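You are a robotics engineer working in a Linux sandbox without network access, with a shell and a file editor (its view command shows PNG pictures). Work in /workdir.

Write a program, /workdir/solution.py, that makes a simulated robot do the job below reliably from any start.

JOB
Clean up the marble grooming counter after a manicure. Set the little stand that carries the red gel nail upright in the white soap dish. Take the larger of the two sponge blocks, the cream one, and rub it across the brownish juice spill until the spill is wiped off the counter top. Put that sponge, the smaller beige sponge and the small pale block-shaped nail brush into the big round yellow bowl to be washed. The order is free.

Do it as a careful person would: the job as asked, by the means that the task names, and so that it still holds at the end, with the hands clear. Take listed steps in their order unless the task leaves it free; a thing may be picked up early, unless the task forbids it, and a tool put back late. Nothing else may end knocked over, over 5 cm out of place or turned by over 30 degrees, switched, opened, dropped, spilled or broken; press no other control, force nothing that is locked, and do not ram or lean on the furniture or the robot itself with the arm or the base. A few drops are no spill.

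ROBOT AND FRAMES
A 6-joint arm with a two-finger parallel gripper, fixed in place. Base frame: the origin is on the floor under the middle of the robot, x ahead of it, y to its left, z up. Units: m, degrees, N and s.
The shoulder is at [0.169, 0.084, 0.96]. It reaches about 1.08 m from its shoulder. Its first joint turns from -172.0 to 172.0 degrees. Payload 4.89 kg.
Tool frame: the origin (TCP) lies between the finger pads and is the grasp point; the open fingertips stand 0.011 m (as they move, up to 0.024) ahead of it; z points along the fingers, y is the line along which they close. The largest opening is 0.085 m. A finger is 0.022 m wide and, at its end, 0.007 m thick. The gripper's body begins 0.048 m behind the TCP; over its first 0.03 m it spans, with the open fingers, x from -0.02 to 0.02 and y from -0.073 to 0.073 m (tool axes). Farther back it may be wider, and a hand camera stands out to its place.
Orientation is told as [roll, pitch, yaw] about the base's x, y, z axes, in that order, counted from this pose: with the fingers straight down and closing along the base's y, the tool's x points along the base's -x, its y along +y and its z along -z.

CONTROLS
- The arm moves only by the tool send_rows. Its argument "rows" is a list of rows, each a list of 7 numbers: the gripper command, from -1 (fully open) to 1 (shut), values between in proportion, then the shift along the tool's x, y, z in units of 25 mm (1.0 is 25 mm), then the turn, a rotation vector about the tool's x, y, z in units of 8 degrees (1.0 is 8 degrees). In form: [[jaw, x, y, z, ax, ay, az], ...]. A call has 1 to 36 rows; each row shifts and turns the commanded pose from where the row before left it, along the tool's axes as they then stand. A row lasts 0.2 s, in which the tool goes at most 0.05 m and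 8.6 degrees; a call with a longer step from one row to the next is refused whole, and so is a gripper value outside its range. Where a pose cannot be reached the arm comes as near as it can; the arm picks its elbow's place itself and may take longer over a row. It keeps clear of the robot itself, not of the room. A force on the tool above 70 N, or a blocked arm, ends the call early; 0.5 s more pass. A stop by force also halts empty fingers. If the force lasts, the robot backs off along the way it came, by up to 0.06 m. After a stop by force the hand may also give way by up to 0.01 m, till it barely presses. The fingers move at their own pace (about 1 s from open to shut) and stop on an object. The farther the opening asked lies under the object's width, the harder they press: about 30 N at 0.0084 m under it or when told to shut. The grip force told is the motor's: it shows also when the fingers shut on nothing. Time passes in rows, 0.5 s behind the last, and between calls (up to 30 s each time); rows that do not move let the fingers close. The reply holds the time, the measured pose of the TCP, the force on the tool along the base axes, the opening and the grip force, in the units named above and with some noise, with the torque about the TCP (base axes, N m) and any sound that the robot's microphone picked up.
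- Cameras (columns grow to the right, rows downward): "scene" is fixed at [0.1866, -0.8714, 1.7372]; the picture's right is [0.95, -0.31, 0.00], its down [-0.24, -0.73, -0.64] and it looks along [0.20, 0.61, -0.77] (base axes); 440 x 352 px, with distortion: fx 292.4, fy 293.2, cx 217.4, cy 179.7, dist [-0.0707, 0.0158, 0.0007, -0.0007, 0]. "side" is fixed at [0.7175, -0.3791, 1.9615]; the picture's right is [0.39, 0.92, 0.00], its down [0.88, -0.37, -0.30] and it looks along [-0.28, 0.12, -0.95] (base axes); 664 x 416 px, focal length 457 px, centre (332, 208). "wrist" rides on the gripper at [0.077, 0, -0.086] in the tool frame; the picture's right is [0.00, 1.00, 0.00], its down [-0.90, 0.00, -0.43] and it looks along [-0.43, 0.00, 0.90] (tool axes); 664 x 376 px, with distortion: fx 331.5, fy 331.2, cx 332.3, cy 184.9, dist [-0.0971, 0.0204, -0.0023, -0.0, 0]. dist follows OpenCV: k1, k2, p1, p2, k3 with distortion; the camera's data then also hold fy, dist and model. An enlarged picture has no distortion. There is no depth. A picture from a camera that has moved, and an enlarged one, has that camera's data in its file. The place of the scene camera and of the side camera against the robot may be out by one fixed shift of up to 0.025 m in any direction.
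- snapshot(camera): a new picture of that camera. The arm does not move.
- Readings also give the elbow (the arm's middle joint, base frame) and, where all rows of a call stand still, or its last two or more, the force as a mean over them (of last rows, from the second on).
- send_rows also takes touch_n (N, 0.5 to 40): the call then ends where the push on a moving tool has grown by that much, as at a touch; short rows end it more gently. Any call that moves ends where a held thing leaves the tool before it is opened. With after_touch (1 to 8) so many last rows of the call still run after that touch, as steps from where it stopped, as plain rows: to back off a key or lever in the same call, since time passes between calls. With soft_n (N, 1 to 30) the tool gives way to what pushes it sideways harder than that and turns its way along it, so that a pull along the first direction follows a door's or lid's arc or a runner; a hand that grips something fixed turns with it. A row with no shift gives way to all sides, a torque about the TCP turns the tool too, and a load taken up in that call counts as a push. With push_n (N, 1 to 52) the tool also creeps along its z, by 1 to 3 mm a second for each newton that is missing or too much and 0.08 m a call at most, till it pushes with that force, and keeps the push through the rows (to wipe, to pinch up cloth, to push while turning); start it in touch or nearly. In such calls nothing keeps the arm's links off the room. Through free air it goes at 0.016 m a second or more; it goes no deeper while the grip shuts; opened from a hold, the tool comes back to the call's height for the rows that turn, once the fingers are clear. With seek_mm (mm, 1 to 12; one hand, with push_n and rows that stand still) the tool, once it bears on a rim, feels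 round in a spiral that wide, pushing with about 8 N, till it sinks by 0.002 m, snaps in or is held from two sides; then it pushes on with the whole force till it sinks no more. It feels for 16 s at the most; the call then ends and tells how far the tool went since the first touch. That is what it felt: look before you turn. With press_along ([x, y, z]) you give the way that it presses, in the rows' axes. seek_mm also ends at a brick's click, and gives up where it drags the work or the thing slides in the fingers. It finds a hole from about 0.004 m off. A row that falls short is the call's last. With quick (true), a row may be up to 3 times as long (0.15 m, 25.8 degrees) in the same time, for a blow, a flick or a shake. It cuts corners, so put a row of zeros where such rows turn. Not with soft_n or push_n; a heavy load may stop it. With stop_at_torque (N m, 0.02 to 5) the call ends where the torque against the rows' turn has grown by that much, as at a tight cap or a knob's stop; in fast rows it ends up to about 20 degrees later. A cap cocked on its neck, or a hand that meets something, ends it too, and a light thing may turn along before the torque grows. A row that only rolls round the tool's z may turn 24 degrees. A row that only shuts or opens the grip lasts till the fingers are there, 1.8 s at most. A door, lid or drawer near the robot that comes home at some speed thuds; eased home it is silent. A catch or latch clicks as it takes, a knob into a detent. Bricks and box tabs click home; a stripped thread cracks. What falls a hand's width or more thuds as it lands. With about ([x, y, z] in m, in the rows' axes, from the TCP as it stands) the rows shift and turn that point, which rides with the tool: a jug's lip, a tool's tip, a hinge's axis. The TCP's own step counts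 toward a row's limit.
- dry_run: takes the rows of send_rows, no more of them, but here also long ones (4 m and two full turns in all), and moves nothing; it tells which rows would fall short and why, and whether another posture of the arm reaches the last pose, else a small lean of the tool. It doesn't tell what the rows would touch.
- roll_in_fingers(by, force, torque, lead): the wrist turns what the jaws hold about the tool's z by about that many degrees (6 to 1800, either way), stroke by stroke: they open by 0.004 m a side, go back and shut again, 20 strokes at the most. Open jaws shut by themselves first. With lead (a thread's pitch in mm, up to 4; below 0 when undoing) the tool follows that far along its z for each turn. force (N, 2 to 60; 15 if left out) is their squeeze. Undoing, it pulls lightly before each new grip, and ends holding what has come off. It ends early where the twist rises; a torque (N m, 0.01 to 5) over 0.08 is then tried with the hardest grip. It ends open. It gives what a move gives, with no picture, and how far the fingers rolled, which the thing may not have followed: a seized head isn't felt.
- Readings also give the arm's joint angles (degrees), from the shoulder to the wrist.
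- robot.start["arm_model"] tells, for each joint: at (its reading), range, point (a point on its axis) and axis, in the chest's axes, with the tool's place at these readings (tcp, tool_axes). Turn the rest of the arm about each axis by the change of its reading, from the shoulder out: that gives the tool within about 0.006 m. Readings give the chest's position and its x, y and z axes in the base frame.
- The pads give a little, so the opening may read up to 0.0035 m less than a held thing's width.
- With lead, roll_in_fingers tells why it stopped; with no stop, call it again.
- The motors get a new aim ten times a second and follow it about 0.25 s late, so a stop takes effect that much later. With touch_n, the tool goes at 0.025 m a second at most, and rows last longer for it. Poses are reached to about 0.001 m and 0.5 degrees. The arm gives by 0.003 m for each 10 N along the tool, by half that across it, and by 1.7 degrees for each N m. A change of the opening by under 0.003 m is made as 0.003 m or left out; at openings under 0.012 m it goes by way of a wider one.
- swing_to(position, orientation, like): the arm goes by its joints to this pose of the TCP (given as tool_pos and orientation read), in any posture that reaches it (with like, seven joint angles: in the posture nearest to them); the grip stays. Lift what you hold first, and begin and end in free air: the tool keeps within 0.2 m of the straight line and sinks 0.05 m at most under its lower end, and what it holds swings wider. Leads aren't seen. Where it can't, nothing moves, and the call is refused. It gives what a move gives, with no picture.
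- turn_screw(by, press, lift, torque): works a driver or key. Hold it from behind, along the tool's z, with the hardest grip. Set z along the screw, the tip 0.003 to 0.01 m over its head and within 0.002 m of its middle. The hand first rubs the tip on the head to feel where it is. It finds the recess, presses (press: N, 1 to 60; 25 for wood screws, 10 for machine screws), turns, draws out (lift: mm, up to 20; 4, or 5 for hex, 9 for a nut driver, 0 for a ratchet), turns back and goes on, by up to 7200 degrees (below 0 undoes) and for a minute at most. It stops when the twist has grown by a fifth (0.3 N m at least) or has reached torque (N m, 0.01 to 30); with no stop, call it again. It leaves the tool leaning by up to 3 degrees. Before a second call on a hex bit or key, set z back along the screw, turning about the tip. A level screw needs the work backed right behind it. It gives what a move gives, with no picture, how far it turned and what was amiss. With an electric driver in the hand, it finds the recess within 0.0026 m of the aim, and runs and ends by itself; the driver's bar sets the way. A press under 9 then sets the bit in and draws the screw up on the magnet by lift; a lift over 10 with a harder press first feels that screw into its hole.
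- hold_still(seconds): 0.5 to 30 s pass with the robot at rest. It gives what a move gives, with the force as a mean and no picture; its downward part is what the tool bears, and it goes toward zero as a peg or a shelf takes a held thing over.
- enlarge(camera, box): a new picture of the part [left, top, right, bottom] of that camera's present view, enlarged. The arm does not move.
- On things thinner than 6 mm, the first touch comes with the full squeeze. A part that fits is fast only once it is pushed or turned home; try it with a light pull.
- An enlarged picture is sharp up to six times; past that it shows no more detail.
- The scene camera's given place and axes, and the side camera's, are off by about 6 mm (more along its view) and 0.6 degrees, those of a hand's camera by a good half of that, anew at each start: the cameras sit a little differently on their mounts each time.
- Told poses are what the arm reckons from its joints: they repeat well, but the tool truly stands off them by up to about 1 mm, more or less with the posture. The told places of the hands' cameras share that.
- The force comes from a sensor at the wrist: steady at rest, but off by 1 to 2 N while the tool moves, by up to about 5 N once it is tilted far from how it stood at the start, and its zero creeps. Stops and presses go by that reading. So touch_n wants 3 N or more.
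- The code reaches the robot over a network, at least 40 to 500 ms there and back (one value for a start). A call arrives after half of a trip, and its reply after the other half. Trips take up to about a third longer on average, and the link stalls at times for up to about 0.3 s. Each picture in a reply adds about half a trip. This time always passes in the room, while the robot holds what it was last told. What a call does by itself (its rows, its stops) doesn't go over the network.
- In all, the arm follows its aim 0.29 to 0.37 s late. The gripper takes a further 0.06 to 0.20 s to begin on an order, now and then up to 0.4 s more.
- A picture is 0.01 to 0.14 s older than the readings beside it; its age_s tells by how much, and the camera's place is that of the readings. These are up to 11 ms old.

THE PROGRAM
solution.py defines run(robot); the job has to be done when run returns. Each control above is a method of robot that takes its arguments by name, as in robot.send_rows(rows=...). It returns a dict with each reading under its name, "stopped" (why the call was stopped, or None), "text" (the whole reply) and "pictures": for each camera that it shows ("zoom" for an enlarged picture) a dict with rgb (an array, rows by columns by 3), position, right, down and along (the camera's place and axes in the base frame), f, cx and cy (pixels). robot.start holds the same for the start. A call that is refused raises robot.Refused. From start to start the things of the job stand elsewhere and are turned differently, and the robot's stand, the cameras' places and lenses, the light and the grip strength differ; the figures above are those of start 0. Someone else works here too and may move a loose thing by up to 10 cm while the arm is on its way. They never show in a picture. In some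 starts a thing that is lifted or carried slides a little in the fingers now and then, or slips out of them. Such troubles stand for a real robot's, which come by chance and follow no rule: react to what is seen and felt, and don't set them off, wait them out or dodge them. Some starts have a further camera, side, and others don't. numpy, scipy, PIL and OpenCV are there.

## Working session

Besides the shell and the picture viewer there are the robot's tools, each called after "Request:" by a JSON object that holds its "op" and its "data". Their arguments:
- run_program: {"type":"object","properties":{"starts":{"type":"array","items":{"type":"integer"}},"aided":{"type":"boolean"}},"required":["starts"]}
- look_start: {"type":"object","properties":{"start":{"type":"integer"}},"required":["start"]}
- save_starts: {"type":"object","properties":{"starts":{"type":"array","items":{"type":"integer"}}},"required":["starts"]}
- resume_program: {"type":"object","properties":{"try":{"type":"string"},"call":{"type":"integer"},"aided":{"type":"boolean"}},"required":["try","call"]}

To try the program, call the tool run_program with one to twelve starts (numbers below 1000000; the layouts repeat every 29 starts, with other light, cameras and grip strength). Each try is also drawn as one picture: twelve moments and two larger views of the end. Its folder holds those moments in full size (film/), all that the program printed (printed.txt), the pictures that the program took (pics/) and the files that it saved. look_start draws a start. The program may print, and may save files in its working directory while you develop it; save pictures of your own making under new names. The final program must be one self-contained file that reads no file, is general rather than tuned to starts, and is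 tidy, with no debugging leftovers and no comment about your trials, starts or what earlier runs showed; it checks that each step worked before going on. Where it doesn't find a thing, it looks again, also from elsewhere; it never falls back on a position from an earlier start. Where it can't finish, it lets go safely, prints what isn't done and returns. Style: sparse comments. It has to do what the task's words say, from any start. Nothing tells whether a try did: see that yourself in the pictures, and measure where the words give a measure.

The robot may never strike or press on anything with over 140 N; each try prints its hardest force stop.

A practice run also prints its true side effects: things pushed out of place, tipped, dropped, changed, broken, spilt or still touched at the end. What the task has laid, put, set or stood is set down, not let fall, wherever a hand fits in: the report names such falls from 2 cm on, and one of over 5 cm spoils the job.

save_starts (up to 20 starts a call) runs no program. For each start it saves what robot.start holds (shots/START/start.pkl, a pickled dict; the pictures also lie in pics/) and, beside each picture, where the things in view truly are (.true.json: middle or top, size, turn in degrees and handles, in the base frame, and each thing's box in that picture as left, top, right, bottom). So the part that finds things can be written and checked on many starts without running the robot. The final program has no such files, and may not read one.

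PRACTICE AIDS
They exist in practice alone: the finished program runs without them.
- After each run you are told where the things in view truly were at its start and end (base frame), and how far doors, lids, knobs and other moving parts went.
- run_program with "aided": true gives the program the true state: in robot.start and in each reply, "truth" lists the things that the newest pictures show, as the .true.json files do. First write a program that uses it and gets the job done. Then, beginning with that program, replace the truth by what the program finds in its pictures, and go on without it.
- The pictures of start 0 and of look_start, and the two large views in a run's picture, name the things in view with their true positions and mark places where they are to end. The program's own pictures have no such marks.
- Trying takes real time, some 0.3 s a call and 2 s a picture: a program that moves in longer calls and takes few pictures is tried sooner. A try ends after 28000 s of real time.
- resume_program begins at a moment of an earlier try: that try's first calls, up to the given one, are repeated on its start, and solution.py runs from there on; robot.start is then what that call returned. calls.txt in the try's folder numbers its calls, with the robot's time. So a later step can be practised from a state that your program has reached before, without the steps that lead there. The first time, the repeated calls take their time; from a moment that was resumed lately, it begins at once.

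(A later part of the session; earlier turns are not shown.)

```bash
cd /workdir && cat src/00_head.py src/10_view.py src/20_find.py
```

```text
import collections
import contextlib
import itertools

import cv2
import numpy as np
from scipy import ndimage, optimize
from scipy.sparse.csgraph import dijkstra
from scipy.spatial import ConvexHull
from scipy.spatial.transform import Rotation

COUNTER_HEIGHT = 0.84
COUNTER_DEPTH = 0.52
FULL_OPENING = 0.085
CARRYING_HEIGHT = 0.095
FINGERS_DOWN = np.diag([-1.0, 1.0, -1.0])
UP = np.array([0.0, 0.0, 1.0])
HAND_CAMERA = np.array([0.077, 0.0, -0.086])
SHOULDER = np.array([0.06, 0.0, 0.96])

FIXTURES = ('bowl', 'flosser', 'lamp', 'heater', 'teal stand')
WASHED = ('brush', 'small sponge', 'large sponge')
LOOSE = (*WASHED, 'stand', 'teal stand')
VESSEL = {'brush': 'bowl', 'small sponge': 'bowl', 'stand': 'dish', 'large sponge': 'bowl'}


def about_z(degrees):
    return Rotation.from_euler('z', degrees, degrees=True).as_matrix()


def unit(v):
    return v / np.maximum(np.linalg.norm(v, axis=-1, keepdims=True), 1e-9)


def direction(degrees):
    return np.stack([np.cos(np.radians(degrees)), np.sin(np.radians(degrees))], -1)


def bearing(v):
    return np.degrees(np.arctan2(v[..., 1], v[..., 0]))


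def wrap(degrees):
    return (degrees + 180) % 360 - 180


def combinations(*values):
    return np.array(list(itertools.product(*values)), float)


def grown(points, by):
    return (points[:, None] + by * combinations(*[(-1, 1)] * 3)).reshape(-1, 3)


def fingertip(opening):
    """How far the fingertips stand ahead of the TCP."""
    return np.sqrt(0.0571 ** 2 - (opening / 2 - 0.0063) ** 2) - 0.0329


def finger_ends(opening):
    """The corners of the fingers' ends in the tool frame, as balls of no size."""
    return combinations((-0.011, 0.011), (-opening / 2 - 0.005, opening / 2 + 0.005), [fingertip(opening)], [0])


def hand_balls(opening):
    """Balls (x, y, z, radius) in the tool frame that cover the gripper and its camera."""
    y, z = 500 * opening, 1000 * fingertip(opening)
    knuckle = np.array([y + 24, z - 49])
    crank = np.array([np.interp(y, [0, 21, 42.5], v) for v in ([53, 60, 62], [-63, -73, -90])])
    finger = [(x, y + 3.5, z - d, 3.8) for x in (-7.5, 0, 7.5) for d in (3.8, 11, 19, 27, 34)]
    finger += [(0, y + 7, z - d, 7) for d in (13, 23, 33)]
    finger += [(x, y + 13, z - 45, 8) for x in (-6, 6)]
    finger += [(x, *q, 8) for x in (-6, 6) for q in np.linspace(knuckle, crank, 5)]
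    finger += [(x, *q, 8) for x in (-11, 11) for q in np.linspace((y + 6, z - 43), (13, -80), 4)]
    finger += [(0, 9, -67, 20), (0, 22, -86, 20), (-49, 5, -91, 10), (-49, 5, -110, 10)]
    balls = finger + [(x, -y, z, r) for x, y, z, r in finger]
    balls += [(*(27 * direction(a)), -112, 12) for a in range(0, 360, 30)]
    balls += [(0, 0, d, 40) for d in (-138, -165, -195)] + [(84, 0, -99, 21), (55, 0, -115, 10)]
    return np.array(balls) / 1000
class Frame:
    """The counter's frame: x along the front edge, y from it toward the robot, z up from the top."""

    def __init__(self):
        self.axes = np.eye(3)
        self.origin = COUNTER_HEIGHT * UP
        self.mount = np.zeros(6)
        self.marble = np.zeros(2)

    def point(self, p):
        return (np.asarray(p, float) - self.origin) @ self.axes

    def move(self, degrees, shift):
        self.axes = self.axes @ about_z(degrees)
        self.origin = self.origin + self.axes @ shift


class Grid:
    def __init__(self, low, high, step):
        self.low, self.step = np.array(low[:2], float), step
        self.size = tuple(int(n) for n in np.ceil((np.array(high[:2]) - self.low) / step))
        self.cells = np.dstack(np.meshgrid(*(np.arange(n, dtype=np.float32) for n in self.size)))

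    def point(self, cell):
        return self.low + np.asarray(cell, float) * self.step


def outline(canvas, pixels, value):
    cv2.fillConvexPoly(canvas, cv2.convexHull(np.round(pixels * 16).astype(np.int32)), value, shift=4)


class View:
    """An undistorted picture of the hand camera, with the fingers and their load masked out."""

    def __init__(self, picture, frame, hand):
        self.frame, self.colours = frame, {}
        self.told_place = np.array(picture['position'], float)
        self.told_axes = np.column_stack([picture[k] for k in ('right', 'down', 'along')])
        self.K = np.array([[picture['f'], 0, picture['cx']],
                           [0, picture.get('fy', picture['f']), picture['cy']], [0, 0, 1.0]])
        self.rgb = cv2.undistort(np.ascontiguousarray(picture['rgb']), self.K,
                                 np.array(picture.get('dist', np.zeros(5)), float))
        self.valid = np.zeros(self.rgb.shape[:2], np.uint8)
        self.valid[2:-2, 2:-2] = 1
        depth = self.depth(hand[:, :3])
        for ball, d in zip(hand[depth > 0.035], depth[depth > 0.035]):
            cv2.circle(self.valid, self.project(ball[:3]).astype(int).tolist(),
                       int((ball[3] + 0.005) / d * self.K[0, 0]), 0, -1)
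        if (hand[:, 3] == 0).any():
            self.blot(self.valid, grown(hand[hand[:, 3] == 0, :3], 0.004))

    def camera(self, mount=None):
        mount = self.frame.mount if mount is None else mount
        place = self.frame.point(self.told_place + self.told_axes @ mount[:3])
        return place, self.frame.axes.T @ self.told_axes @ Rotation.from_rotvec(mount[3:]).as_matrix()

    def depth(self, points):
        place, axes = self.camera()
        return (np.asarray(points, float) - place) @ axes[:, 2]

    def project(self, points):
        place, axes = self.camera()
        q = (np.asarray(points, float) - place) @ axes @ self.K.T
        return q[..., :2] / np.maximum(q[..., 2:], 1e-3)

    def shows(self, points):
        pixels = self.project(points).round().clip(0, np.array(self.valid.shape[::-1]) - 1).astype(int)
        return self.valid[pixels[..., 1], pixels[..., 0]] > 0

    def blot(self, mask, points):
        if self.depth(points).min() > 0.02:
            outline(mask, self.project(points), 0)

    def on_plane(self, pixels, z=0.0, mount=None):
        place, axes = self.camera(mount)
        pixels = np.asarray(pixels, float)
        rays = np.concatenate([pixels, np.ones_like(pixels[..., :1])], -1) @ np.linalg.inv(self.K).T @ axes.T
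        return place + rays * (z - place[2]) / np.minimum(rays[..., 2:], -1e-3)

    def flatten(self, image, grid, z=0.0):
        """The image as it falls on a level plane, seen from above."""
        place, axes = self.camera()
        H = self.K @ axes.T @ np.array([[grid.step, 0, grid.low[0] - place[0]],
                                        [0, grid.step, grid.low[1] - place[1]], [0, 0, z - place[2]]])
        flat = cv2.warpPerspective(image, H, grid.size, flags=cv2.INTER_LINEAR | cv2.WARP_INVERSE_MAP)
        flat[grid.cells @ H[2, :2] + H[2, 2] < 0.05] = 0
        return flat

    def seen(self, grid, z=0.0, border=1):
        return cv2.erode(self.flatten(self.valid, grid, z), np.ones((2 * border + 1,) * 2, np.uint8)) > 0

    def near(self, grid, reach=0.45):
        return np.linalg.norm(grid.point(grid.cells) - self.camera()[0][:2], axis=-1) < reach

    def logs(self, blur=0.8):
        return np.log(cv2.GaussianBlur(self.rgb.astype(np.float32), (0, 0), blur) + 8)


def slopes(image):
    return np.dstack([cv2.Sobel(image, cv2.CV_32F, *axis) / 8 for axis in ((1, 0), (0, 1))])


def align_frame(views, frame, angles):
    """Lay the frame on the lines made by the blue wall and the counter's front edge. Returns how far it moved."""
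    grid, samples = Grid((-1.4, -1.4), (1.4, 1.4), 0.004), []
    for view in views:
        flat, seen = view.flatten(view.logs(1.2), grid), view.seen(grid, border=2) & view.near(grid, 1.8)
        places, blue = grid.point(grid.cells[seen]), flat[..., 2] - flat[..., 0]
        blue = (blue - np.median(blue[seen])).clip(-0.15)
        squares = ((np.pad(places, ((0, 0), (0, 1))) - view.camera()[0]) ** 2).sum(1, keepdims=True)
        rises = [slopes(image)[seen] for image in (blue, flat.mean(-1))]
        rises = [rise / np.maximum(np.linalg.norm(rise, axis=-1, keepdims=True), 0.03) / squares for rise in rises]
        samples.append((places, blue[seen].clip(0, 0.2), *rises))
    places, blue, to_blue, to_bright = map(np.concatenate, zip(*samples))
    depth, best = round(COUNTER_DEPTH / grid.step), (0, 0, 0)
    walls = np.arange(10, 1001 - depth)
    offsets = (walls + depth) * grid.step - 2
    for angle in angles:
        normal = direction(angle + 90)
        rows = np.round((places @ normal + 2) / grid.step).astype(int)
        wall, edge = (ndimage.gaussian_filter1d(np.bincount(rows, -rise @ normal, 1001), 1.0)
                      for rise in (to_blue, to_bright))
        wall, edge = wall[walls].clip(0), ndimage.maximum_filter1d(abs(edge), 5)[walls + depth]
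        total, count = (np.bincount(rows, weights, 1001).cumsum() for weights in (blue, None))
        behind, before = ((total[walls + b] - total[walls + a]) / (count[walls + b] - count[walls + a] + 1)
                          for a, b in ((-10, 0), (3, 20)))
        robot_off = frame.point(np.zeros(3))[:2] @ normal - offsets
        score = wall * (edge + 0.1 * wall) * (0.05 + (behind - before).clip(0)) * (abs(robot_off - 0.5) < 0.3)
        best = max(best, (score.max(), angle, offsets[score.argmax()]))
    frame.move(best[1], [0, best[2], 0])
    return abs(best[2])


def calibrate(views, frame):
    """Find the camera's mounting error and the top's height from marble patterns seen in several views."""
    grid = Grid((-0.55, -0.5), (0.9, -0.01), 0.0015)
    half, slack = 14, 9
    flats = []
    for view in views:
        flat = view.flatten(view.logs().mean(-1), grid)
        seen = view.seen(grid, border=half + 4) & view.near(grid)
        flats.append((np.clip(flat - cv2.GaussianBlur(flat, (0, 0), 4), -0.08, 0.08), seen))
    pairs = []
    for a, b in itertools.combinations(range(len(views)), 2):
        both = flats[a][1] & flats[b][1]
        found = []
        for row in range(half + slack, grid.size[1] - half - slack, half):
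            for col in range(half + slack, grid.size[0] - half - slack, half):
                if not both[row, col]:
                    continue
                patch = flats[a][0][row - half:row + half + 1, col - half:col + half + 1]
                area = flats[b][0][row - half - slack:row + half + slack + 1, col - half - slack:col + half + slack + 1]
                fit = cv2.matchTemplate(area, patch, cv2.TM_CCOEFF_NORMED)
                _, peak, _, (x, y) = cv2.minMaxLoc(fit)
                if peak < 0.6 or min(x, y) == 0 or max(x, y) == 2 * slack:
                    continue
                near = fit[y - 1:y + 2, x - 1:x + 2]
                slope = np.array([near[1, 2] - near[1, 0], near[2, 1] - near[0, 1]]) / 2
                mixed = (near[0, 2] + near[2, 0] - near[0, 0] - near[2, 2]) / 4
                bend = np.array([[2 * peak - near[1, 0] - near[1, 2], mixed],
                                 [mixed, 2 * peak - near[0, 1] - near[2, 1]]])
                if np.linalg.eigvalsh(bend)[0] > 0.04:
                    found.append([(col, row), np.array([col + x, row + y]) - slack + np.linalg.solve(bend, slope)])
        if found:
            points = np.pad(grid.point(found), ((0, 0), (0, 0), (0, 1)))
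            pairs.append((views[a], views[a].project(points[:, 0]), views[b], views[b].project(points[:, 1])))
    if sum(len(pair[1]) for pair in pairs) < 30:
        return
    spread, lift = np.array([0.003] * 3 + [0.007] * 3 + [0.002]), frame.origin[2] - COUNTER_HEIGHT
    weights = np.concatenate([np.full((len(p), 1), min(1, 5 / len(p))) for _, p, _, _ in pairs])

    def misfit(x):
        mount, z = (x * spread)[:6], (x * spread)[6] - lift
        gaps = np.concatenate([a.on_plane(p, z, mount) - b.on_plane(q, z, mount) for a, p, b, q in pairs])[:, :2]
        size = np.linalg.norm(gaps, axis=1, keepdims=True) + 1e-9
        return np.concatenate([(gaps / size * np.sqrt(weights * np.log1p((size / tolerance) ** 2))).ravel(), x])

    x = np.append(frame.mount, lift) / spread
    for tolerance in (0.003, 0.0015, 0.0007):
        x = optimize.least_squares(misfit, x).x
    frame.mount = (x * spread)[:6]
    frame.move(0, ((x * spread)[6] - lift) * UP)
# Ranges of warmth, log(red / blue), and of greenness, both counted from the marble's tint.
COLOURS = {
    'beige': (0.07, 0.31, 0.005, 0.10),
    'brown': (0.26, 0.90, -0.05, 0.13),
    'tan': (0.42, 1.0, -0.05, 0.15),
    'wood': (0.08, 0.90, -0.07, 0.18),
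    'yellow': (0.25, 3.0, 0.065, 1.0),
    'red': (0.62, 3.0, -2.0, -0.30),
    'teal': (-3.0, -0.35, 0.22, 2.0),
    'blue': (-3.0, -0.55, -0.15, 0.22),
    'pink': (-0.12, 0.38, -0.6, -0.08),
    'pale': (0.08, 0.7, -0.1, 0.085),
    'white': (-0.35, 0.11, -0.1, 0.06),
    'marble': (-0.22, 0.2, -0.06, 0.06),
}
UNCOLOURED = 99


def tint_of(view):
    logs = view.logs(0.7)
    return np.dstack([logs[..., 0] - logs[..., 2], logs[..., 1] - (logs[..., 0] + logs[..., 2]) / 2])


def marble_tint(views):
    grid, samples = Grid((-0.6, -0.45), (0.8, -0.02), 0.005), []
    for view in views:
        top = view.flatten(view.rgb, grid).max(-1)
        tint = view.flatten(tint_of(view), grid)[view.seen(grid) & (top > 80) & (top < 240)]
        samples.append(tint[(abs(tint[:, 0]) < 0.35) & (abs(tint[:, 1]) < 0.08)])
    return np.median(np.concatenate(samples), 0)


def colour_of(view, colour):
    """Per pixel, how well it fits the named colour, from 0 to 1."""
    if colour not in view.colours:
        tint, fit = (tint_of(view) - view.frame.marble).astype(np.float32), 1.0
        if colour == 'wood':  # only a narrow rim of it shows, so it is counted from its surroundings
            around = cv2.morphologyEx(cv2.GaussianBlur(tint[..., 0], (0, 0), 1.5), cv2.MORPH_OPEN, np.ones((19, 19)))
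            tint[..., 0] -= np.maximum(around, 0)
        for values, low, high, soft in ((tint[..., 0], *COLOURS[colour][:2], 0.06),
                                        (tint[..., 1], *COLOURS[colour][2:], 0.03)):
            fit = np.minimum(fit, np.minimum(values - low, high - values) / soft + 0.5)
        view.colours[colour] = np.maximum(fit, 0).astype(np.float32)
    return view.colours[colour]


def disc(radius, *heights, at=(0, 0)):
    return np.array([(*(radius * d + at), z) for z in heights for d in direction(np.arange(0, 360, 12))])


def block(size, foot=0.0, bevel=0.0, at=(0, 0)):
    half = np.array(size) / 2
    signs = combinations(*[(-1, 1)] * 3)
    corners = [signs * (half - bevel * (1 - axis)) for axis in (*np.eye(3), np.full(3, 0.58))]
    return np.concatenate(corners) + (*at, foot + half[2])


class Shape:
    """Convex coloured parts, listed from hindmost to foremost; the last coloured one is searched for."""

    def __init__(self, parts, period=180, tipped=(0, 0)):
        self.period, self.tipped = period, tipped
        self.turn = Rotation.from_euler('xy', tipped, degrees=True).as_matrix()
        self.parts = [(colour, points @ self.turn.T) for colour, points in parts]
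        if any(tipped):
            origin = (*self.parts[-1][1].mean(0)[:2], min(points[:, 2].min() for _, points in self.parts))
            self.parts = [(colour, points - origin) for colour, points in self.parts]
        self.points = np.concatenate([points for _, points in self.parts])
        self.colours = list(dict.fromkeys(colour for colour, _ in parts if colour))
        self.key, key_points = [part for part in self.parts if part[0]][-1]
        self.level = key_points[:, 2].mean()
        self.radius = np.linalg.norm(self.points[:, :2], axis=1).max()
        weights = {colour: 1 if colour != self.key else 0.6 if any(tipped) else 2 for colour in self.colours}
        self.shares = {colour: weight / sum(weights.values()) for colour, weight in weights.items()}


class Found:
    def __init__(self, shape, place, yaw, score):
        self.shape, self.place, self.yaw, self.score = shape, np.array(place, float), yaw, score

    def world(self, points):
        return np.asarray(points, float) @ about_z(self.yaw).T + self.place

    @property
    def points(self):
        return self.world(self.shape.points)

    @property
    def middle(self):
        return self.world((self.shape.points.min(0) + self.shape.points.max(0)) / 2)


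def sponge_shapes(length, width, height):
    sizes = ((length, width, height), (length, height, width), (width, height, length))
    return [Shape([('beige', block(size, bevel=0.007))]) for size in sizes]


def stand_parts(colour):
    nail = np.concatenate([disc(0.0066, 0.028, 0.032, at=(x, 0)) for x in (-0.0064, 0.0064)])
    return [('yellow', disc(0.017, 0, 0.005)), ('yellow', disc(0.0045, 0.005, 0.028)), (colour, nail)]


def brush_shapes():
    back, bristles = block((0.05, 0.024, 0.007), 0, 0.001), (None, block((0.044, 0.018, 0.006), 0.007))
    return [Shape([('wood', back), bristles]), Shape([bristles, ('brown', back)], tipped=(180, 0)),
            Shape([bristles, ('brown', back)], 360, tipped=(90, 0))]


def stand_shapes():
    foot, stem, nail = parts = stand_parts('red')
    crosswise = [(colour, points @ about_z(90).T) for colour, points in parts]
    on_end = [foot, nail, stem, ('red', nail[1][nail[1][:, 0] < 0])]
    return [Shape(parts), Shape(crosswise, 360, tipped=(0, 110)), Shape(on_end, 360, tipped=(0, 98))]


def only_top(shape, colour):
    """The shape as it shows where its sides blend in: in the bowl's yellow glow, or on the spill."""
    top = shape.points[shape.points[:, 2] > shape.points[:, 2].max() - 0.005]
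    return Shape([(None, shape.points), (colour, top)], shape.period)


SHAPES = {
    'bowl': [Shape([('yellow', np.concatenate([disc(0.074, 0), disc(0.1, 0.089)]))], 0)],
    'flosser': [Shape([('blue', block((0.024, 0.02, 0.024), 0.038, 0.006))], 0)],
    'lamp': [Shape([('pink', disc(0.0095, 0.089, 0.095))], 0)],
    'heater': [Shape([('pink', block((0.24, 0.11, 0.06), 0, 0.015)),
                      ('pink', block((0.225, 0.088, 0.068), 0.06, 0.015, at=(0, -0.01)))], 0)],
    'teal stand': [Shape(stand_parts('teal'))],
    'stand': stand_shapes(),
    'brush': brush_shapes(),
    'small sponge': sponge_shapes(0.051, 0.041, 0.028),
    'large sponge': sponge_shapes(0.076, 0.061, 0.03),
}
TOPS_IN_BOWL = {'brush': ['white', 'tan'], 'small sponge': ['pale'] * 3, 'large sponge': ['pale'] * 3}


def evidence(view, colour, others):
    """Per pixel +1 for the colour, -1 against it, and 0 where the hand or another thing is in the way."""
    known, fit = view.valid.astype(np.float32), colour_of(view, colour)
    for points in others:
        view.blot(known, points)
    if colour == 'red':  # no other loose thing has this colour
        known[fit > 0.5] = view.valid[fit > 0.5]
    return np.dstack([(2 * fit - 1) * known, known])


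def match(looks, shape, centre, reach, step, yaws):
    """Best place and yaw near centre, by comparing the shape's drawing with each view."""
    rim = max(2, round(max(0.004, 0.2 * shape.radius) / step))
    halo = cv2.getStructuringElement(cv2.MORPH_ELLIPSE, (2 * rim + 1,) * 2)
    slack, level = int(np.ceil(reach / step)), centre[2] + shape.level
    sums = np.zeros((2, 2, len(yaws), 2 * slack + 1, 2 * slack + 1), np.float32)
    for view, maps in looks:
        eye = view.camera()[0] - centre
        parts = [[points @ about_z(yaw).T for _, points in shape.parts] for yaw in yaws]
        parts = [[(eye + (p - eye) * (shape.level - eye[2]) / (p[:, 2:] - eye[2]))[:, :2] / step for p in drawing]
                 for drawing in parts]
        half = int(max(abs(p).max() for drawing in parts for p in drawing)) + rim + 1
        if half * step > 2 * shape.radius + 0.05:
            continue
        grid = Grid(centre - (half + slack) * step, centre + (half + slack + 0.5) * step, step)
        flats = {colour: cv2.split(view.flatten(maps[colour], grid, level)) for colour in shape.colours}
        for i, drawing in enumerate(parts):
            labels = np.zeros((2 * half + 1,) * 2, np.uint8)
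            for (colour, _), pixels in zip(shape.parts, drawing):
                outline(labels, pixels + half, shape.colours.index(colour) + 1 if colour else UNCOLOURED)
            for label, colour in enumerate(shape.colours, 1):
                inside = labels == label
                outside = ((cv2.dilate(inside.view(np.uint8), halo) > 0) | (labels == UNCOLOURED)) & ~inside
                for side, area in enumerate((inside, outside)):
                    pattern = np.float32(area * shape.shares[colour] / max(area.sum(), 1))
                    sums[:, side, i] += [cv2.matchTemplate(flat, pattern, cv2.TM_CCORR) for flat in flats[colour]]
    within, around = sums[0] / np.maximum(sums[1], 0.6 if len(looks) == 1 else 1)
    score = (within - around) / 2 * np.clip(4 * within, 0, 1)
    i, row, col = np.unravel_index(score.argmax(), score.shape)
    return Found(shape, centre + np.array([col - slack, row - slack, 0]) * step, yaws[i], float(score.max()))


def find(views, shapes, low, high, sees, others, z=0.0):
    """Best fit of any of the shapes between the corners low and high; the first shape is the likeliest."""
    colours = {colour for shape in shapes for colour in shape.colours}
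    looks = [(view, {colour: evidence(view, colour, others(colour)) for colour in colours}) for view in views]
    best = Found(shapes[0], np.zeros(3), 0, -1)
    for shape in shapes:
        reach, step = max(0.03, 0.7 * shape.radius), max(0.0015, shape.radius / 20)
        tiles = Grid(np.array(low[:2]) - shape.radius / 2, np.array(high[:2]) + shape.radius / 2, reach / 12)
        shown, seen = sum(np.moveaxis(view.flatten(maps[shape.key], tiles, z + shape.level), -1, 0) > 0.2
                          for view, maps in looks)
        cells = np.argwhere(shown > (seen > 3))[:, ::-1]
        fits = []
        for tile, count in zip(*np.unique(cells // 24, axis=0, return_counts=True)):
            spot = np.append(tiles.point(cells[(cells // 24 == tile).all(1)].mean(0)), z + shape.level)
            chosen = [look for look in looks if count >= 3 and sees(look[0], spot)]
            if chosen:
                centre = np.append(tiles.point(tile * 24 + 12), z)
                fits.append(match(chosen, shape, centre, 1.3 * reach, step, np.arange(0, shape.period or 1, 15)))
        for fit in sorted(fits, key=lambda fit: -fit.score)[:3]:
            chosen = [look for look in looks if sees(look[0], fit.place + shape.level * UP)]
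            for step, turn in ((max(0.001, shape.radius / 40), 4.0), (max(0.0005, shape.radius / 100), 1.0)):
                yaws = fit.yaw + turn * np.arange(-3, 4) if shape.period else [0.0]
                fit = match(chosen, shape, fit.place, 8 * step, step, yaws)
            fit.score -= 0.08 * (shape is not shapes[0])
            best = max(best, fit, key=lambda fit: fit.score)
    return best


DISH = Shape([('marble', np.concatenate([disc(1, 0) * (0.042, 0.033, 0), disc(1, 0.047) * (0.058, 0.045, 1)]))])


def find_dish(views, low, high):
    """The white dish hardly differs from the marble, so it is found by the oval edge of its rim."""
    def fit(low, high, step, yaws):
        half = int(0.06 / step) + 3
        grid = Grid(np.array(low[:2]) - half * step, np.array(high[:2]) + half * step, step)
        edges, known = np.zeros(grid.size[::-1], complex), 0.0
        for view in views:
            seen = view.seen(grid, 0.047, 2) & view.near(grid)
            slope = slopes(view.flatten(view.logs(0.7 + 200 * step).mean(-1), grid, 0.047)) @ (1, 1j) / step
            white = view.flatten(colour_of(view, 'marble'), grid, 0.047)
            edges += seen * white * slope ** 2 / (abs(slope) ** 2 + 8 ** 2)
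            known = known + seen.astype(np.float32)
        best = Found(DISH, np.zeros(3), 0, -1)
        y, x = np.mgrid[-half:half + 1, -half:half + 1] * step
        for yaw in yaws:
            local = (x + 1j * y) * np.exp(-1j * np.radians(yaw))
            normal = local.real / 0.0578 ** 2 + 1j * local.imag / 0.045 ** 2 + 1e-9
            gap = (np.hypot(local.real / 0.0578, local.imag / 0.045) - 1) * 0.05
            band = np.exp(-(gap / step) ** 2)
            pattern = band * (normal / abs(normal) * np.exp(1j * np.radians(yaw))) ** 2 / band.sum()
            pairs = (edges.real, pattern.real), (edges.imag, pattern.imag), (known, abs(pattern))
            real, imaginary, weight = (cv2.matchTemplate(np.float32(a), np.float32(b), cv2.TM_CCORR) for a, b in pairs)
            share = (real + imaginary) / np.maximum(weight, min(len(views), 2) * 0.8)
            _, score, _, cell = cv2.minMaxLoc((share - 0.33) / 0.67)
            if score > best.score:
                best = Found(DISH, np.append(grid.point(np.array(cell) + half), 0), yaw, score)
        return best

    rough = fit(low, high, 0.002, np.arange(0, 180, 12))
    return fit(rough.place - 0.005, rough.place + 0.005, 0.001, rough.yaw + np.arange(-9, 10, 3))
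```

```bash
cd /workdir && cat src/30_world.py src/40_arm.py
```

```text
class Solid:
    """A convex body, which may have a convex hollow."""

    def __init__(self, points, hollow=None):
        self.points, self.low, self.high = points, points.min(0), points.max(0)
        self.faces, self.hollow = (None if p is None else np.unique(ConvexHull(p).equations.round(5), axis=0)
                                   for p in (points, hollow))

    def gap(self, points):
        gap = (points @ self.faces[:, :3].T + self.faces[:, 3]).max(-1)
        if self.hollow is None:
            return gap
        return np.maximum(gap, -(points @ self.hollow[:, :3].T + self.hollow[:, 3]).max(-1))


def box(low, high, bevel=0.0):
    low, high = np.array(low, float), np.array(high, float)
    return block(high - low, low[2], bevel, at=(low + high)[:2] / 2)


def tube(radius, *points):
    return np.concatenate([block([2 * radius] * 3, -radius, radius / 2) + point for point in points])


# The bodies that belong to each mark or thing, in its own frame.
BODIES = {
    'flosser': [box((-0.056, -0.13, -0.02), (0.056, -0.009, 0.18), 0.012),  # tank
                box((-0.014, -0.01, 0.036), (0.014, 0.016, 0.064)),  # dial
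                box((-0.048, -0.048, 0.11), (-0.012, -0.006, 0.28)),  # wand
                tube(0.007, (-0.03, -0.02, 0.275), (-0.03, 0.033, 0.25)),
                tube(0.006, (-0.058, -0.089, 0.04), (-0.09, -0.089, 0.026), (-0.115, -0.077, 0), (-0.13, -0.055, 0)),
                tube(0.006, (-0.13, -0.055, 0), (-0.128, -0.032, 0), (-0.123, -0.02, 0.048), (-0.107, -0.021, 0.11)),
                tube(0.006, (-0.107, -0.021, 0.11), (-0.073, -0.032, 0.184), (-0.045, -0.032, 0.2)),
                box((-0.125, -0.22, 0.07), (-0.075, -0.175, 0.16)),  # plug
                box((-0.9, -0.3, 0), (-0.6, 0.5, 1)),
                box((-0.9, -0.3, 0.41), (-0.255, -0.085, 1))],  # shelf
    'lamp': [box((-0.07, -0.096, -0.02), (0.13, 0.046, 0.09), 0.01),
             box((-0.06, 0.03, 0), (0.12, 0.116, 0.009)),  # tray
             disc(0.012, 0.085, 0.097)],  # button
    'heater': [box((-0.121, -0.056, -0.02), (0.121, 0.056, 0.062), 0.01),
               box((-0.115, -0.056, 0.05), (0.115, 0.042, 0.13), 0.01),  # lid
               box((-0.069, 0.05, 0.012), (-0.049, 0.078, 0.034)),  # switch
               box((0.14, -0.2, 0), (0.5, 0.11, 1))],  # towel warmer
}
HOLLOWS = {
    'bowl': np.concatenate([disc(0.0567, -0.03), disc(0.1265, 0.2)]),
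    'dish': np.concatenate([disc(1, -0.03) * (0.023, 0.015, 1), disc(1, 0.12) * (0.083, 0.066, 1)]),
}
FLOOR = {'bowl': 0.004, 'dish': 0.005}
INSIDE = {'bowl': (0.065, 0.065), 'dish': (0.03, 0.022)}
WALL = [Solid(box((-1.5, -1, z), (1.5, y, 1.5)))
        for y, z in ((-COUNTER_DEPTH, 0), (-0.508, 0.08), (-0.48, 0.24))]
UNSURVEYED = [Solid(box(low, high)) for low, high in (
    ((-1.5, -1, 0), (1.5, 0, 0.27)), ((-1.5, -1, 0), (1.5, -0.24, 1.5)), ((-1.5, -1, 0), (-0.43, 0.5, 1.5)))]


def bodies_of(name, thing):
    if name in BODIES:
        return [Solid(thing.world(points)) for points in BODIES[name]]
    if name in HOLLOWS:
        return [Solid(thing.points, thing.world(HOLLOWS[name]))]
    if 'stand' in name:
        return [Solid(thing.world(points)) for _, points in thing.shape.parts]
    return [] if name == 'spill' else [Solid(thing.points)]


def tool_axes(poses):
    """A pose is x, y, z, yaw, pitch and roll in the counter's frame."""
    return Rotation.from_euler('ZYX', np.asarray(poses)[..., 3:], degrees=True).as_matrix() @ FINGERS_DOWN


def carried(poses, balls):
    """The balls of the tool frame at each pose."""
    places = balls[:, :3] @ tool_axes(poses).swapaxes(-1, -2) + poses[..., None, :3]
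    return np.concatenate([places, np.broadcast_to(balls[:, 3:], (*places.shape[:-1], 1))], -1)


def shifted(poses, by):
    return poses + np.concatenate([by, 0 * by], -1)


def backed(poses, distance):
    return shifted(poses, -distance * tool_axes(poses)[..., 2])


def between(way, step, turn):
    poses = [way[0]]
    for a, b in zip(way, way[1:]):
        count = max(np.linalg.norm((b - a)[:3]) / step, abs(b - a)[3:].sum() / turn, 1)
        poses.extend(np.linspace(a, b, int(np.ceil(count)) + 1)[1:])
    return np.array(poses)


def posture(frame, poses):
    """Whether the arm reaches each pose in its elbow-up posture, and balls that cover its wrist and forearm."""
    axes = frame.axes @ tool_axes(poses)
    along = axes[..., 2]
    wrist = frame.origin + poses[:, :3] @ frame.axes.T - 0.242 * along - SHOULDER
    out = np.linalg.norm(wrist[:, :2], axis=1)
    first = bearing(wrist) - np.degrees(np.arcsin(0.134 / np.maximum(out, 0.135)))
    ahead, aside = (np.pad(direction(first + turn), ((0, 0), (0, 1))) for turn in (0, 90))
    fifth = unit(np.cross(aside, along))
    fourth = wrist + 0.1 * fifth - 0.127 * aside
    span = np.linalg.norm(fourth, axis=1)
    bend = np.degrees(np.arccos(np.clip((span ** 2 - 0.425 ** 2 - 0.392 ** 2) / (2 * 0.425 * 0.392), -1, 1)))
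    lift = np.arctan2(fourth[:, 2], (fourth * ahead).sum(1))
    lift += np.arccos(np.clip((span ** 2 + 0.425 ** 2 - 0.392 ** 2) / (2 * 0.425 * span), -1, 1))
    elbow = 0.425 * (np.cos(lift)[:, None] * ahead + np.sin(lift)[:, None] * UP)
    level = first - poses[:, 3] - bearing(frame.axes[:, 0])
    last = np.degrees(np.arctan2((np.cross(fifth, axes[..., 0]) * along).sum(1), (fifth * axes[..., 0]).sum(1)))
    last = level + wrap(last - level)
    reached = (out > 0.22) & (bend > 14) & (bend < 148) & (abs(last) < 165) & (abs(first) < 165)
    places = [wrist + d * along for d in (0.01, -0.015)] + [wrist + d * fifth for d in (0.05, 0.1)]
    places += [fourth + d * aside for d in (0.14, 0.065)] + [fourth + d * (elbow - fourth) for d in (0, 0.15, 0.3, 0.5)]
    places = frame.point(np.stack(places, 1) + SHOULDER)
    return reached, np.concatenate([places, np.full((*places.shape[:2], 1), 0.046)], -1)


class World:
    """What has been found on the counter, and the room that it leaves."""

    def __init__(self, frame):
        self.frame, self.things = frame, {}
        self.bodies = {'wall': WALL, 'unsurveyed': UNSURVEYED}

    def put(self, name, thing):
        self.things[name], self.bodies[name] = thing, bodies_of(name, thing)

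    def within(self, vessel, thing):
        if vessel not in self.things:
            return False
        offset = (thing.place - self.things[vessel].place) @ about_z(self.things[vessel].yaw)
        return np.linalg.norm(offset[:2] / INSIDE[vessel]) < 1

    def contents(self, vessel):
        return [name for name in VESSEL if name in self.things and self.within(vessel, self.things[name])]

    def solids(self, but=()):
        return [solid for name, solids in self.bodies.items() if name not in but for solid in solids]

    def gaps(self, balls, but=(), enough=0.03):
        """The least gap of each row of balls to the bodies, not counting the counter itself."""
        places, radii = balls[..., :3].reshape(-1, 3), balls[..., 3].ravel()
        gaps = np.full(len(places), enough)
        low, high = (places + sign * (radii[:, None] + enough) for sign in (-1, 1))
        least, most = low.min(0, initial=9), high.max(0, initial=-9)
        for solid in self.solids(but):
            if (most > solid.low).all() and (least < solid.high).all():
                near = np.flatnonzero(((high > solid.low) & (low < solid.high)).all(1))
                gaps[near] = np.minimum(gaps[near], solid.gap(places[near]) - radii[near])
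        return gaps.reshape(balls.shape[:-1]).min(-1)

    def room(self, poses, hand, but=(), top=True):
        """The clearance of hand and arm at each pose; -1 where the pose is out of reach."""
        reached, arm = posture(self.frame, poses)
        room = np.full(len(poses), -1.0)
        if reached.any():
            balls = np.concatenate([carried(poses[reached], hand), arm[reached]], 1)
            above = balls[..., 2] - balls[..., 3] + (0 if top else 0.03 * (balls[..., 3] < 0.0075))
            room[reached] = np.minimum(self.gaps(balls, but), above.min(1))
        return room

    def in_sight(self, eyes, points, but=()):
        eyes, points = np.broadcast_arrays(eyes, points)
        line = points[..., None, :] + np.linspace(0, 0.85, 36)[:, None] ** 1.5 * (eyes - points)[..., None, :]
        return self.gaps(np.concatenate([line, 0 * line[..., :1]], -1), (*but, 'unsurveyed'), 0.001) > 0

    def uncovered(self, view):
        mask = view.valid.copy()
        for solid in self.solids():
            if solid.high[2] < 0.3:
                view.blot(mask, solid.points)
        return mask

    def ground(self, thing, but):
        """The height of the low support, if any, that lies under the thing."""
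        for vessel, floor in FLOOR.items():
            if self.within(vessel, thing):
                return floor
        column = np.array([(*thing.place[:2], z, 0) for z in np.arange(0.0005, 0.013, 0.001)])
        return 0.001 * np.argmax(self.gaps(column[:, None], but) > 0)

    def open_spots(self, near):
        """Spots on the top with their costs: the most open ones that are close by."""
        spots = combinations(near[0] + np.arange(-0.5, 0.51, 0.02), np.arange(-0.25, -0.06, 0.02), [0])
        clear = self.gaps(np.pad(spots + 0.02 * UP, ((0, 0), (0, 1)))[:, None], enough=0.09)
        if 'spill' in self.things:
            clear = np.minimum(clear, np.linalg.norm(spots - self.things['spill'].place, axis=1) - 0.03)
        cost = np.linalg.norm(spots - near, axis=1) - 20 * clear + 6 * (spots[:, 1] + 0.13).clip(0)
        best = np.argsort(cost)[:20]
        return spots[best], cost[best]

    def risk(self, places):
        """Loads are best carried just over the small things, well in from the edge, and past what topples."""
        risk = 10 * abs(places[..., 2] - CARRYING_HEIGHT) + 25 * (places[..., 1] + 0.17).clip(0)
        if 'teal stand' in self.things:
            risk += 2 * (np.linalg.norm(places[..., :2] - self.things['teal stand'].place[:2], axis=-1) < 0.06)
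        return risk

    def route(self, start, goal, hand, laden=False):
        """Ways through a lattice of free poses, the cheapest first."""
        ends = np.array([start, goal])
        spots = [*ends[:, :2], ends[:, :2].mean(0), *combinations(ends[:, 0], (-0.07, -0.17))]
        spots += [(x, -0.17) for x in np.linspace(*ends[:, 0], 5)[1:-1] if laden]
        turns = np.unique([*ends[:, 3:], *(ends[:, 3:] * (1, 0, 0))], axis=0)
        heights = {0.07, CARRYING_HEIGHT, 0.13, 0.17, 0.22, 0.28, 0.34, *ends[:, 2]}
        nodes = np.array([(*spot, z, *turn) for spot in spots for z in heights for turn in turns])
        chance = np.random.default_rng(0)
        strays = start + chance.beta(0.3, 0.3, (300, 1)) * (goal - start)
        strays += chance.normal(0, (0.06, 0.06, 0.04, 15, 8, 8), (300, 6))
        nodes = np.concatenate([ends, backed(ends, 0.04), nodes, strays])
        margin = 0.018
        need = np.minimum(self.room(nodes, hand) - 0.003, margin)
        nodes, need = (a[(need >= margin) | (np.arange(len(need)) < 4)] for a in (nodes, need))
        steps = nodes - nodes[:, None]
        spans = np.linalg.norm(steps[..., :3], axis=-1)
        shares = np.arange(0.1, 1, 0.2) if laden else ()
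        risk = 0.2 * sum(self.risk(nodes[:, None, :3] + share * steps[..., :3]) for share in shares)
        cost = 0.03 + (spans + 0.001 * abs(steps[..., 3:]).sum(-1)) * (1 + risk)
        cost[need < min(need[0], 0)] = cost[:, need < min(need[0], 0)] = np.inf
        free = set()
        for _ in range(300):
            lengths, before = dijkstra(cost, indices=0, return_predecessors=True)
            if np.isinf(lengths[1]):
                return
            path = [1]
            while path[0]:
                path.insert(0, before[path[0]])
            for a, b in reversed(list(zip(path, path[1:]))):
                if (a, b) not in free:
                    poses = between(nodes[[a, b]], 0.015, 6)
                    wanted = [need[i] + 0.05 * np.linalg.norm(poses[:, :3] - nodes[i, :3], axis=1) for i in (a, b)]
                    lack = (np.minimum(margin, np.minimum(*wanted)) - self.room(poses, hand))[1:]
                    if lack.max() > 0:
                        snag = poses[1 + lack.argmax(), :3] - nodes[:, None, :3]
                        share = ((snag * steps[..., :3]).sum(-1) / (spans ** 2 + 1e-9)).clip(0, 1)
                        cost += 0.03 * (np.linalg.norm(snag - share[..., None] * steps[..., :3], axis=-1) < 0.04)
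                        cost[a, b] = np.inf
                        break
                    free.add((a, b))
            else:
                yield nodes[path]
                cost[path[:-1], path[1:]] += 0.3


def find_clutter(views, world, low, high):
    """Bodies for all other coloured things: the space that looks coloured from every side."""
    grid, levels = Grid(low, high, 0.01), np.arange(0.005, 0.125, 0.01)
    coloured, bare = np.zeros((2, len(levels), *grid.size[::-1]))
    for view in views:
        warm, green = np.moveaxis(tint_of(view) - world.frame.marble, -1, 0)
        vivid = ((green < -0.08) | (warm < -0.3) | (green > 0.08 + 0.5 * warm.clip(0))).astype(np.uint8)
        vivid = cv2.morphologyEx(vivid, cv2.MORPH_OPEN, np.ones((3, 3)))
        vivid = cv2.morphologyEx(vivid, cv2.MORPH_CLOSE, np.ones((9, 9)))
        known = world.uncovered(view) * (view.rgb.max(-1) > 35)
        pixels = np.dstack(np.meshgrid(*(np.arange(n) for n in known.shape[::-1])))
        known[view.on_plane(pixels)[..., 1] < 0.01 - COUNTER_DEPTH] = 0
        maps = np.dstack([vivid * known, (1 - cv2.dilate(vivid, np.ones((5, 5)))) * known])
        for i, z in enumerate(levels):
            flat = view.flatten(maps, grid, z)
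            coloured[i] += flat[..., 0]
            bare[i] += flat[..., 1]
    filled = (coloured >= 2) & (bare <= 0.2 * coloured - 0.3)
    labels = ndimage.label(filled)[0]
    cells = np.argwhere(filled & np.isin(labels, labels[:4]))
    groups = np.column_stack([labels[tuple(cells.T)], cells[:, 1:] // 4])
    solids = []
    for group in np.unique(groups, axis=0):
        part = cells[(groups == group).all(1)]
        if len(part) > 3:
            points = np.column_stack([grid.point(part[:, :0:-1]), levels[part[:, 0]]])
            solids.append(Solid(grown(np.concatenate([points, points * (1, 1, 0)]), 0.005)))
    return solids


def find_stain(views, world, grid, warmth):
    """The cells of the top that look at least that much warmer than the marble, and how often each was seen."""
    stained, seen = np.zeros((2, *grid.size[::-1]))
    for view in views:
        warm, green = np.moveaxis(tint_of(view) - world.frame.marble, -1, 0)
        known = cv2.erode(world.uncovered(view), np.ones((7, 7))) * (view.rgb.min(-1) < 245)
        near = view.near(grid)
        stained += near * view.flatten(known * ((warm > warmth) & (abs(green - 0.03) < 0.07)), grid)
        seen += near * view.flatten(known, grid)
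    return ndimage.binary_opening(stained > 0.55 * seen, np.ones((3, 3))), seen


def find_spill(views, world, low, high):
    """The largest brown patch on the top; its size is its score."""
    grid = Grid(low, high, 0.002)
    labels = ndimage.label(find_stain(views, world, grid, 0.25)[0])[0]
    sizes = np.bincount(labels.ravel(), minlength=2)[1:]
    points = np.pad(grid.point(grid.cells[labels == (sizes.argmax() + 1) * sizes.any()]), ((0, 0), (0, 1)))
    return Found(Shape([('brown', points - points.mean(0))]), points.mean(0), 0, min(sizes.max() / 600, 1))
class Mishap(Exception):
    """A step went wrong in a way that a new look and a new attempt may mend."""


class Arm:
    def __init__(self, robot, world):
        self.robot, self.world, self.frame, self.state = robot, world, world.frame, robot.start
        self.opening = FULL_OPENING
        self.load = None

    @property
    def pose(self):
        turn = Rotation.from_euler('xyz', self.state['orientation'], degrees=True)
        yaw, pitch, roll = (Rotation.from_matrix(self.frame.axes.T) * turn).as_euler('ZYX', degrees=True)
        joints = self.state['joint angles']
        level = joints[0] - joints[-1] - bearing(self.frame.axes[:, 0])
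        return np.array([*self.frame.point(self.state['tool_pos']), level + wrap(yaw - level), pitch, roll])

    @property
    def width(self):
        return float(np.clip(self.state['gripper_width'], 0, FULL_OPENING))

    @property
    def hand(self):
        balls = hand_balls(self.width)
        return balls if self.load is None else np.concatenate([balls, self.load.balls])

    def holds(self):
        return self.width > 0.006 and self.state['grasp_force'] > 1.2

    def rows(self, way, step, turn):
        jaw, rows = 1 - 2 * self.opening / FULL_OPENING, []
        for leg in zip([self.pose, *way], way):
            poses = between(np.array(leg), step, turn)
            axes = tool_axes(poses)
            shifts = np.einsum('ni,nij->nj', np.diff(poses[:, :3], axis=0), axes[:-1])
            turns = Rotation.from_matrix(axes[:-1].swapaxes(1, 2) @ axes[1:]).as_rotvec(degrees=True)
            rows += [[jaw, *shift, *turn] for shift, turn in zip((shifts / 0.025).tolist(), (turns / 8).tolist())]
            rows.append([jaw] + [0.0] * 6)
        return rows

    def reaches(self, way):
        rows = [row for row in self.rows(way, 0.12, 30) if any(row[1:])]
        return not rows or 'fall short' not in self.robot.dry_run(rows=rows[:36])['text']

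    def follow(self, way, step=0.03, **options):
        """Go through the poses. Returns whether a touch, if one was asked for, ended the move."""
        rows = self.rows(way, step, 8)
        for first in range(0, len(rows), 36):
            self.state = self.robot.send_rows(rows=rows[first:first + 36], **options)
            stopped = self.state['stopped']
            log('stop', stopped) if stopped else None  # DEV
            if self.load is not None and not self.holds():
                raise Mishap('it slipped out of the fingers')
            if stopped and 'touch_n' in options:
                return True
            if stopped:
                raise Mishap('the arm was stopped')
        return False

    def travel(self, goal):
        for way in itertools.islice(self.world.route(self.pose, goal, self.hand, self.load is not None), 3):
            if self.reaches(way[1:]):
                log('  way', *way.round(2).tolist()) if self.load is not None else None  # DEV
                self.follow(way[1:])
                return True
        return False

    def grip(self, opening):
        self.opening = float(np.clip(opening, 0, FULL_OPENING))
        self.state = self.robot.send_rows(rows=[[1 - 2 * self.opening / FULL_OPENING] + [0.0] * 6])

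    def withdraw(self, distance=0.07):
        """Leave backward or upward, whichever is freer."""
        pose = self.pose
        ends = [backed(pose, distance), shifted(pose, distance * UP)]
        rooms = [self.world.room(np.linspace(pose, end, 12)[1:], self.hand, top=False) for end in ends]
        self.follow([ends[np.argmax([room.min() + room.mean() for room in rooms])]], 0.012)
```

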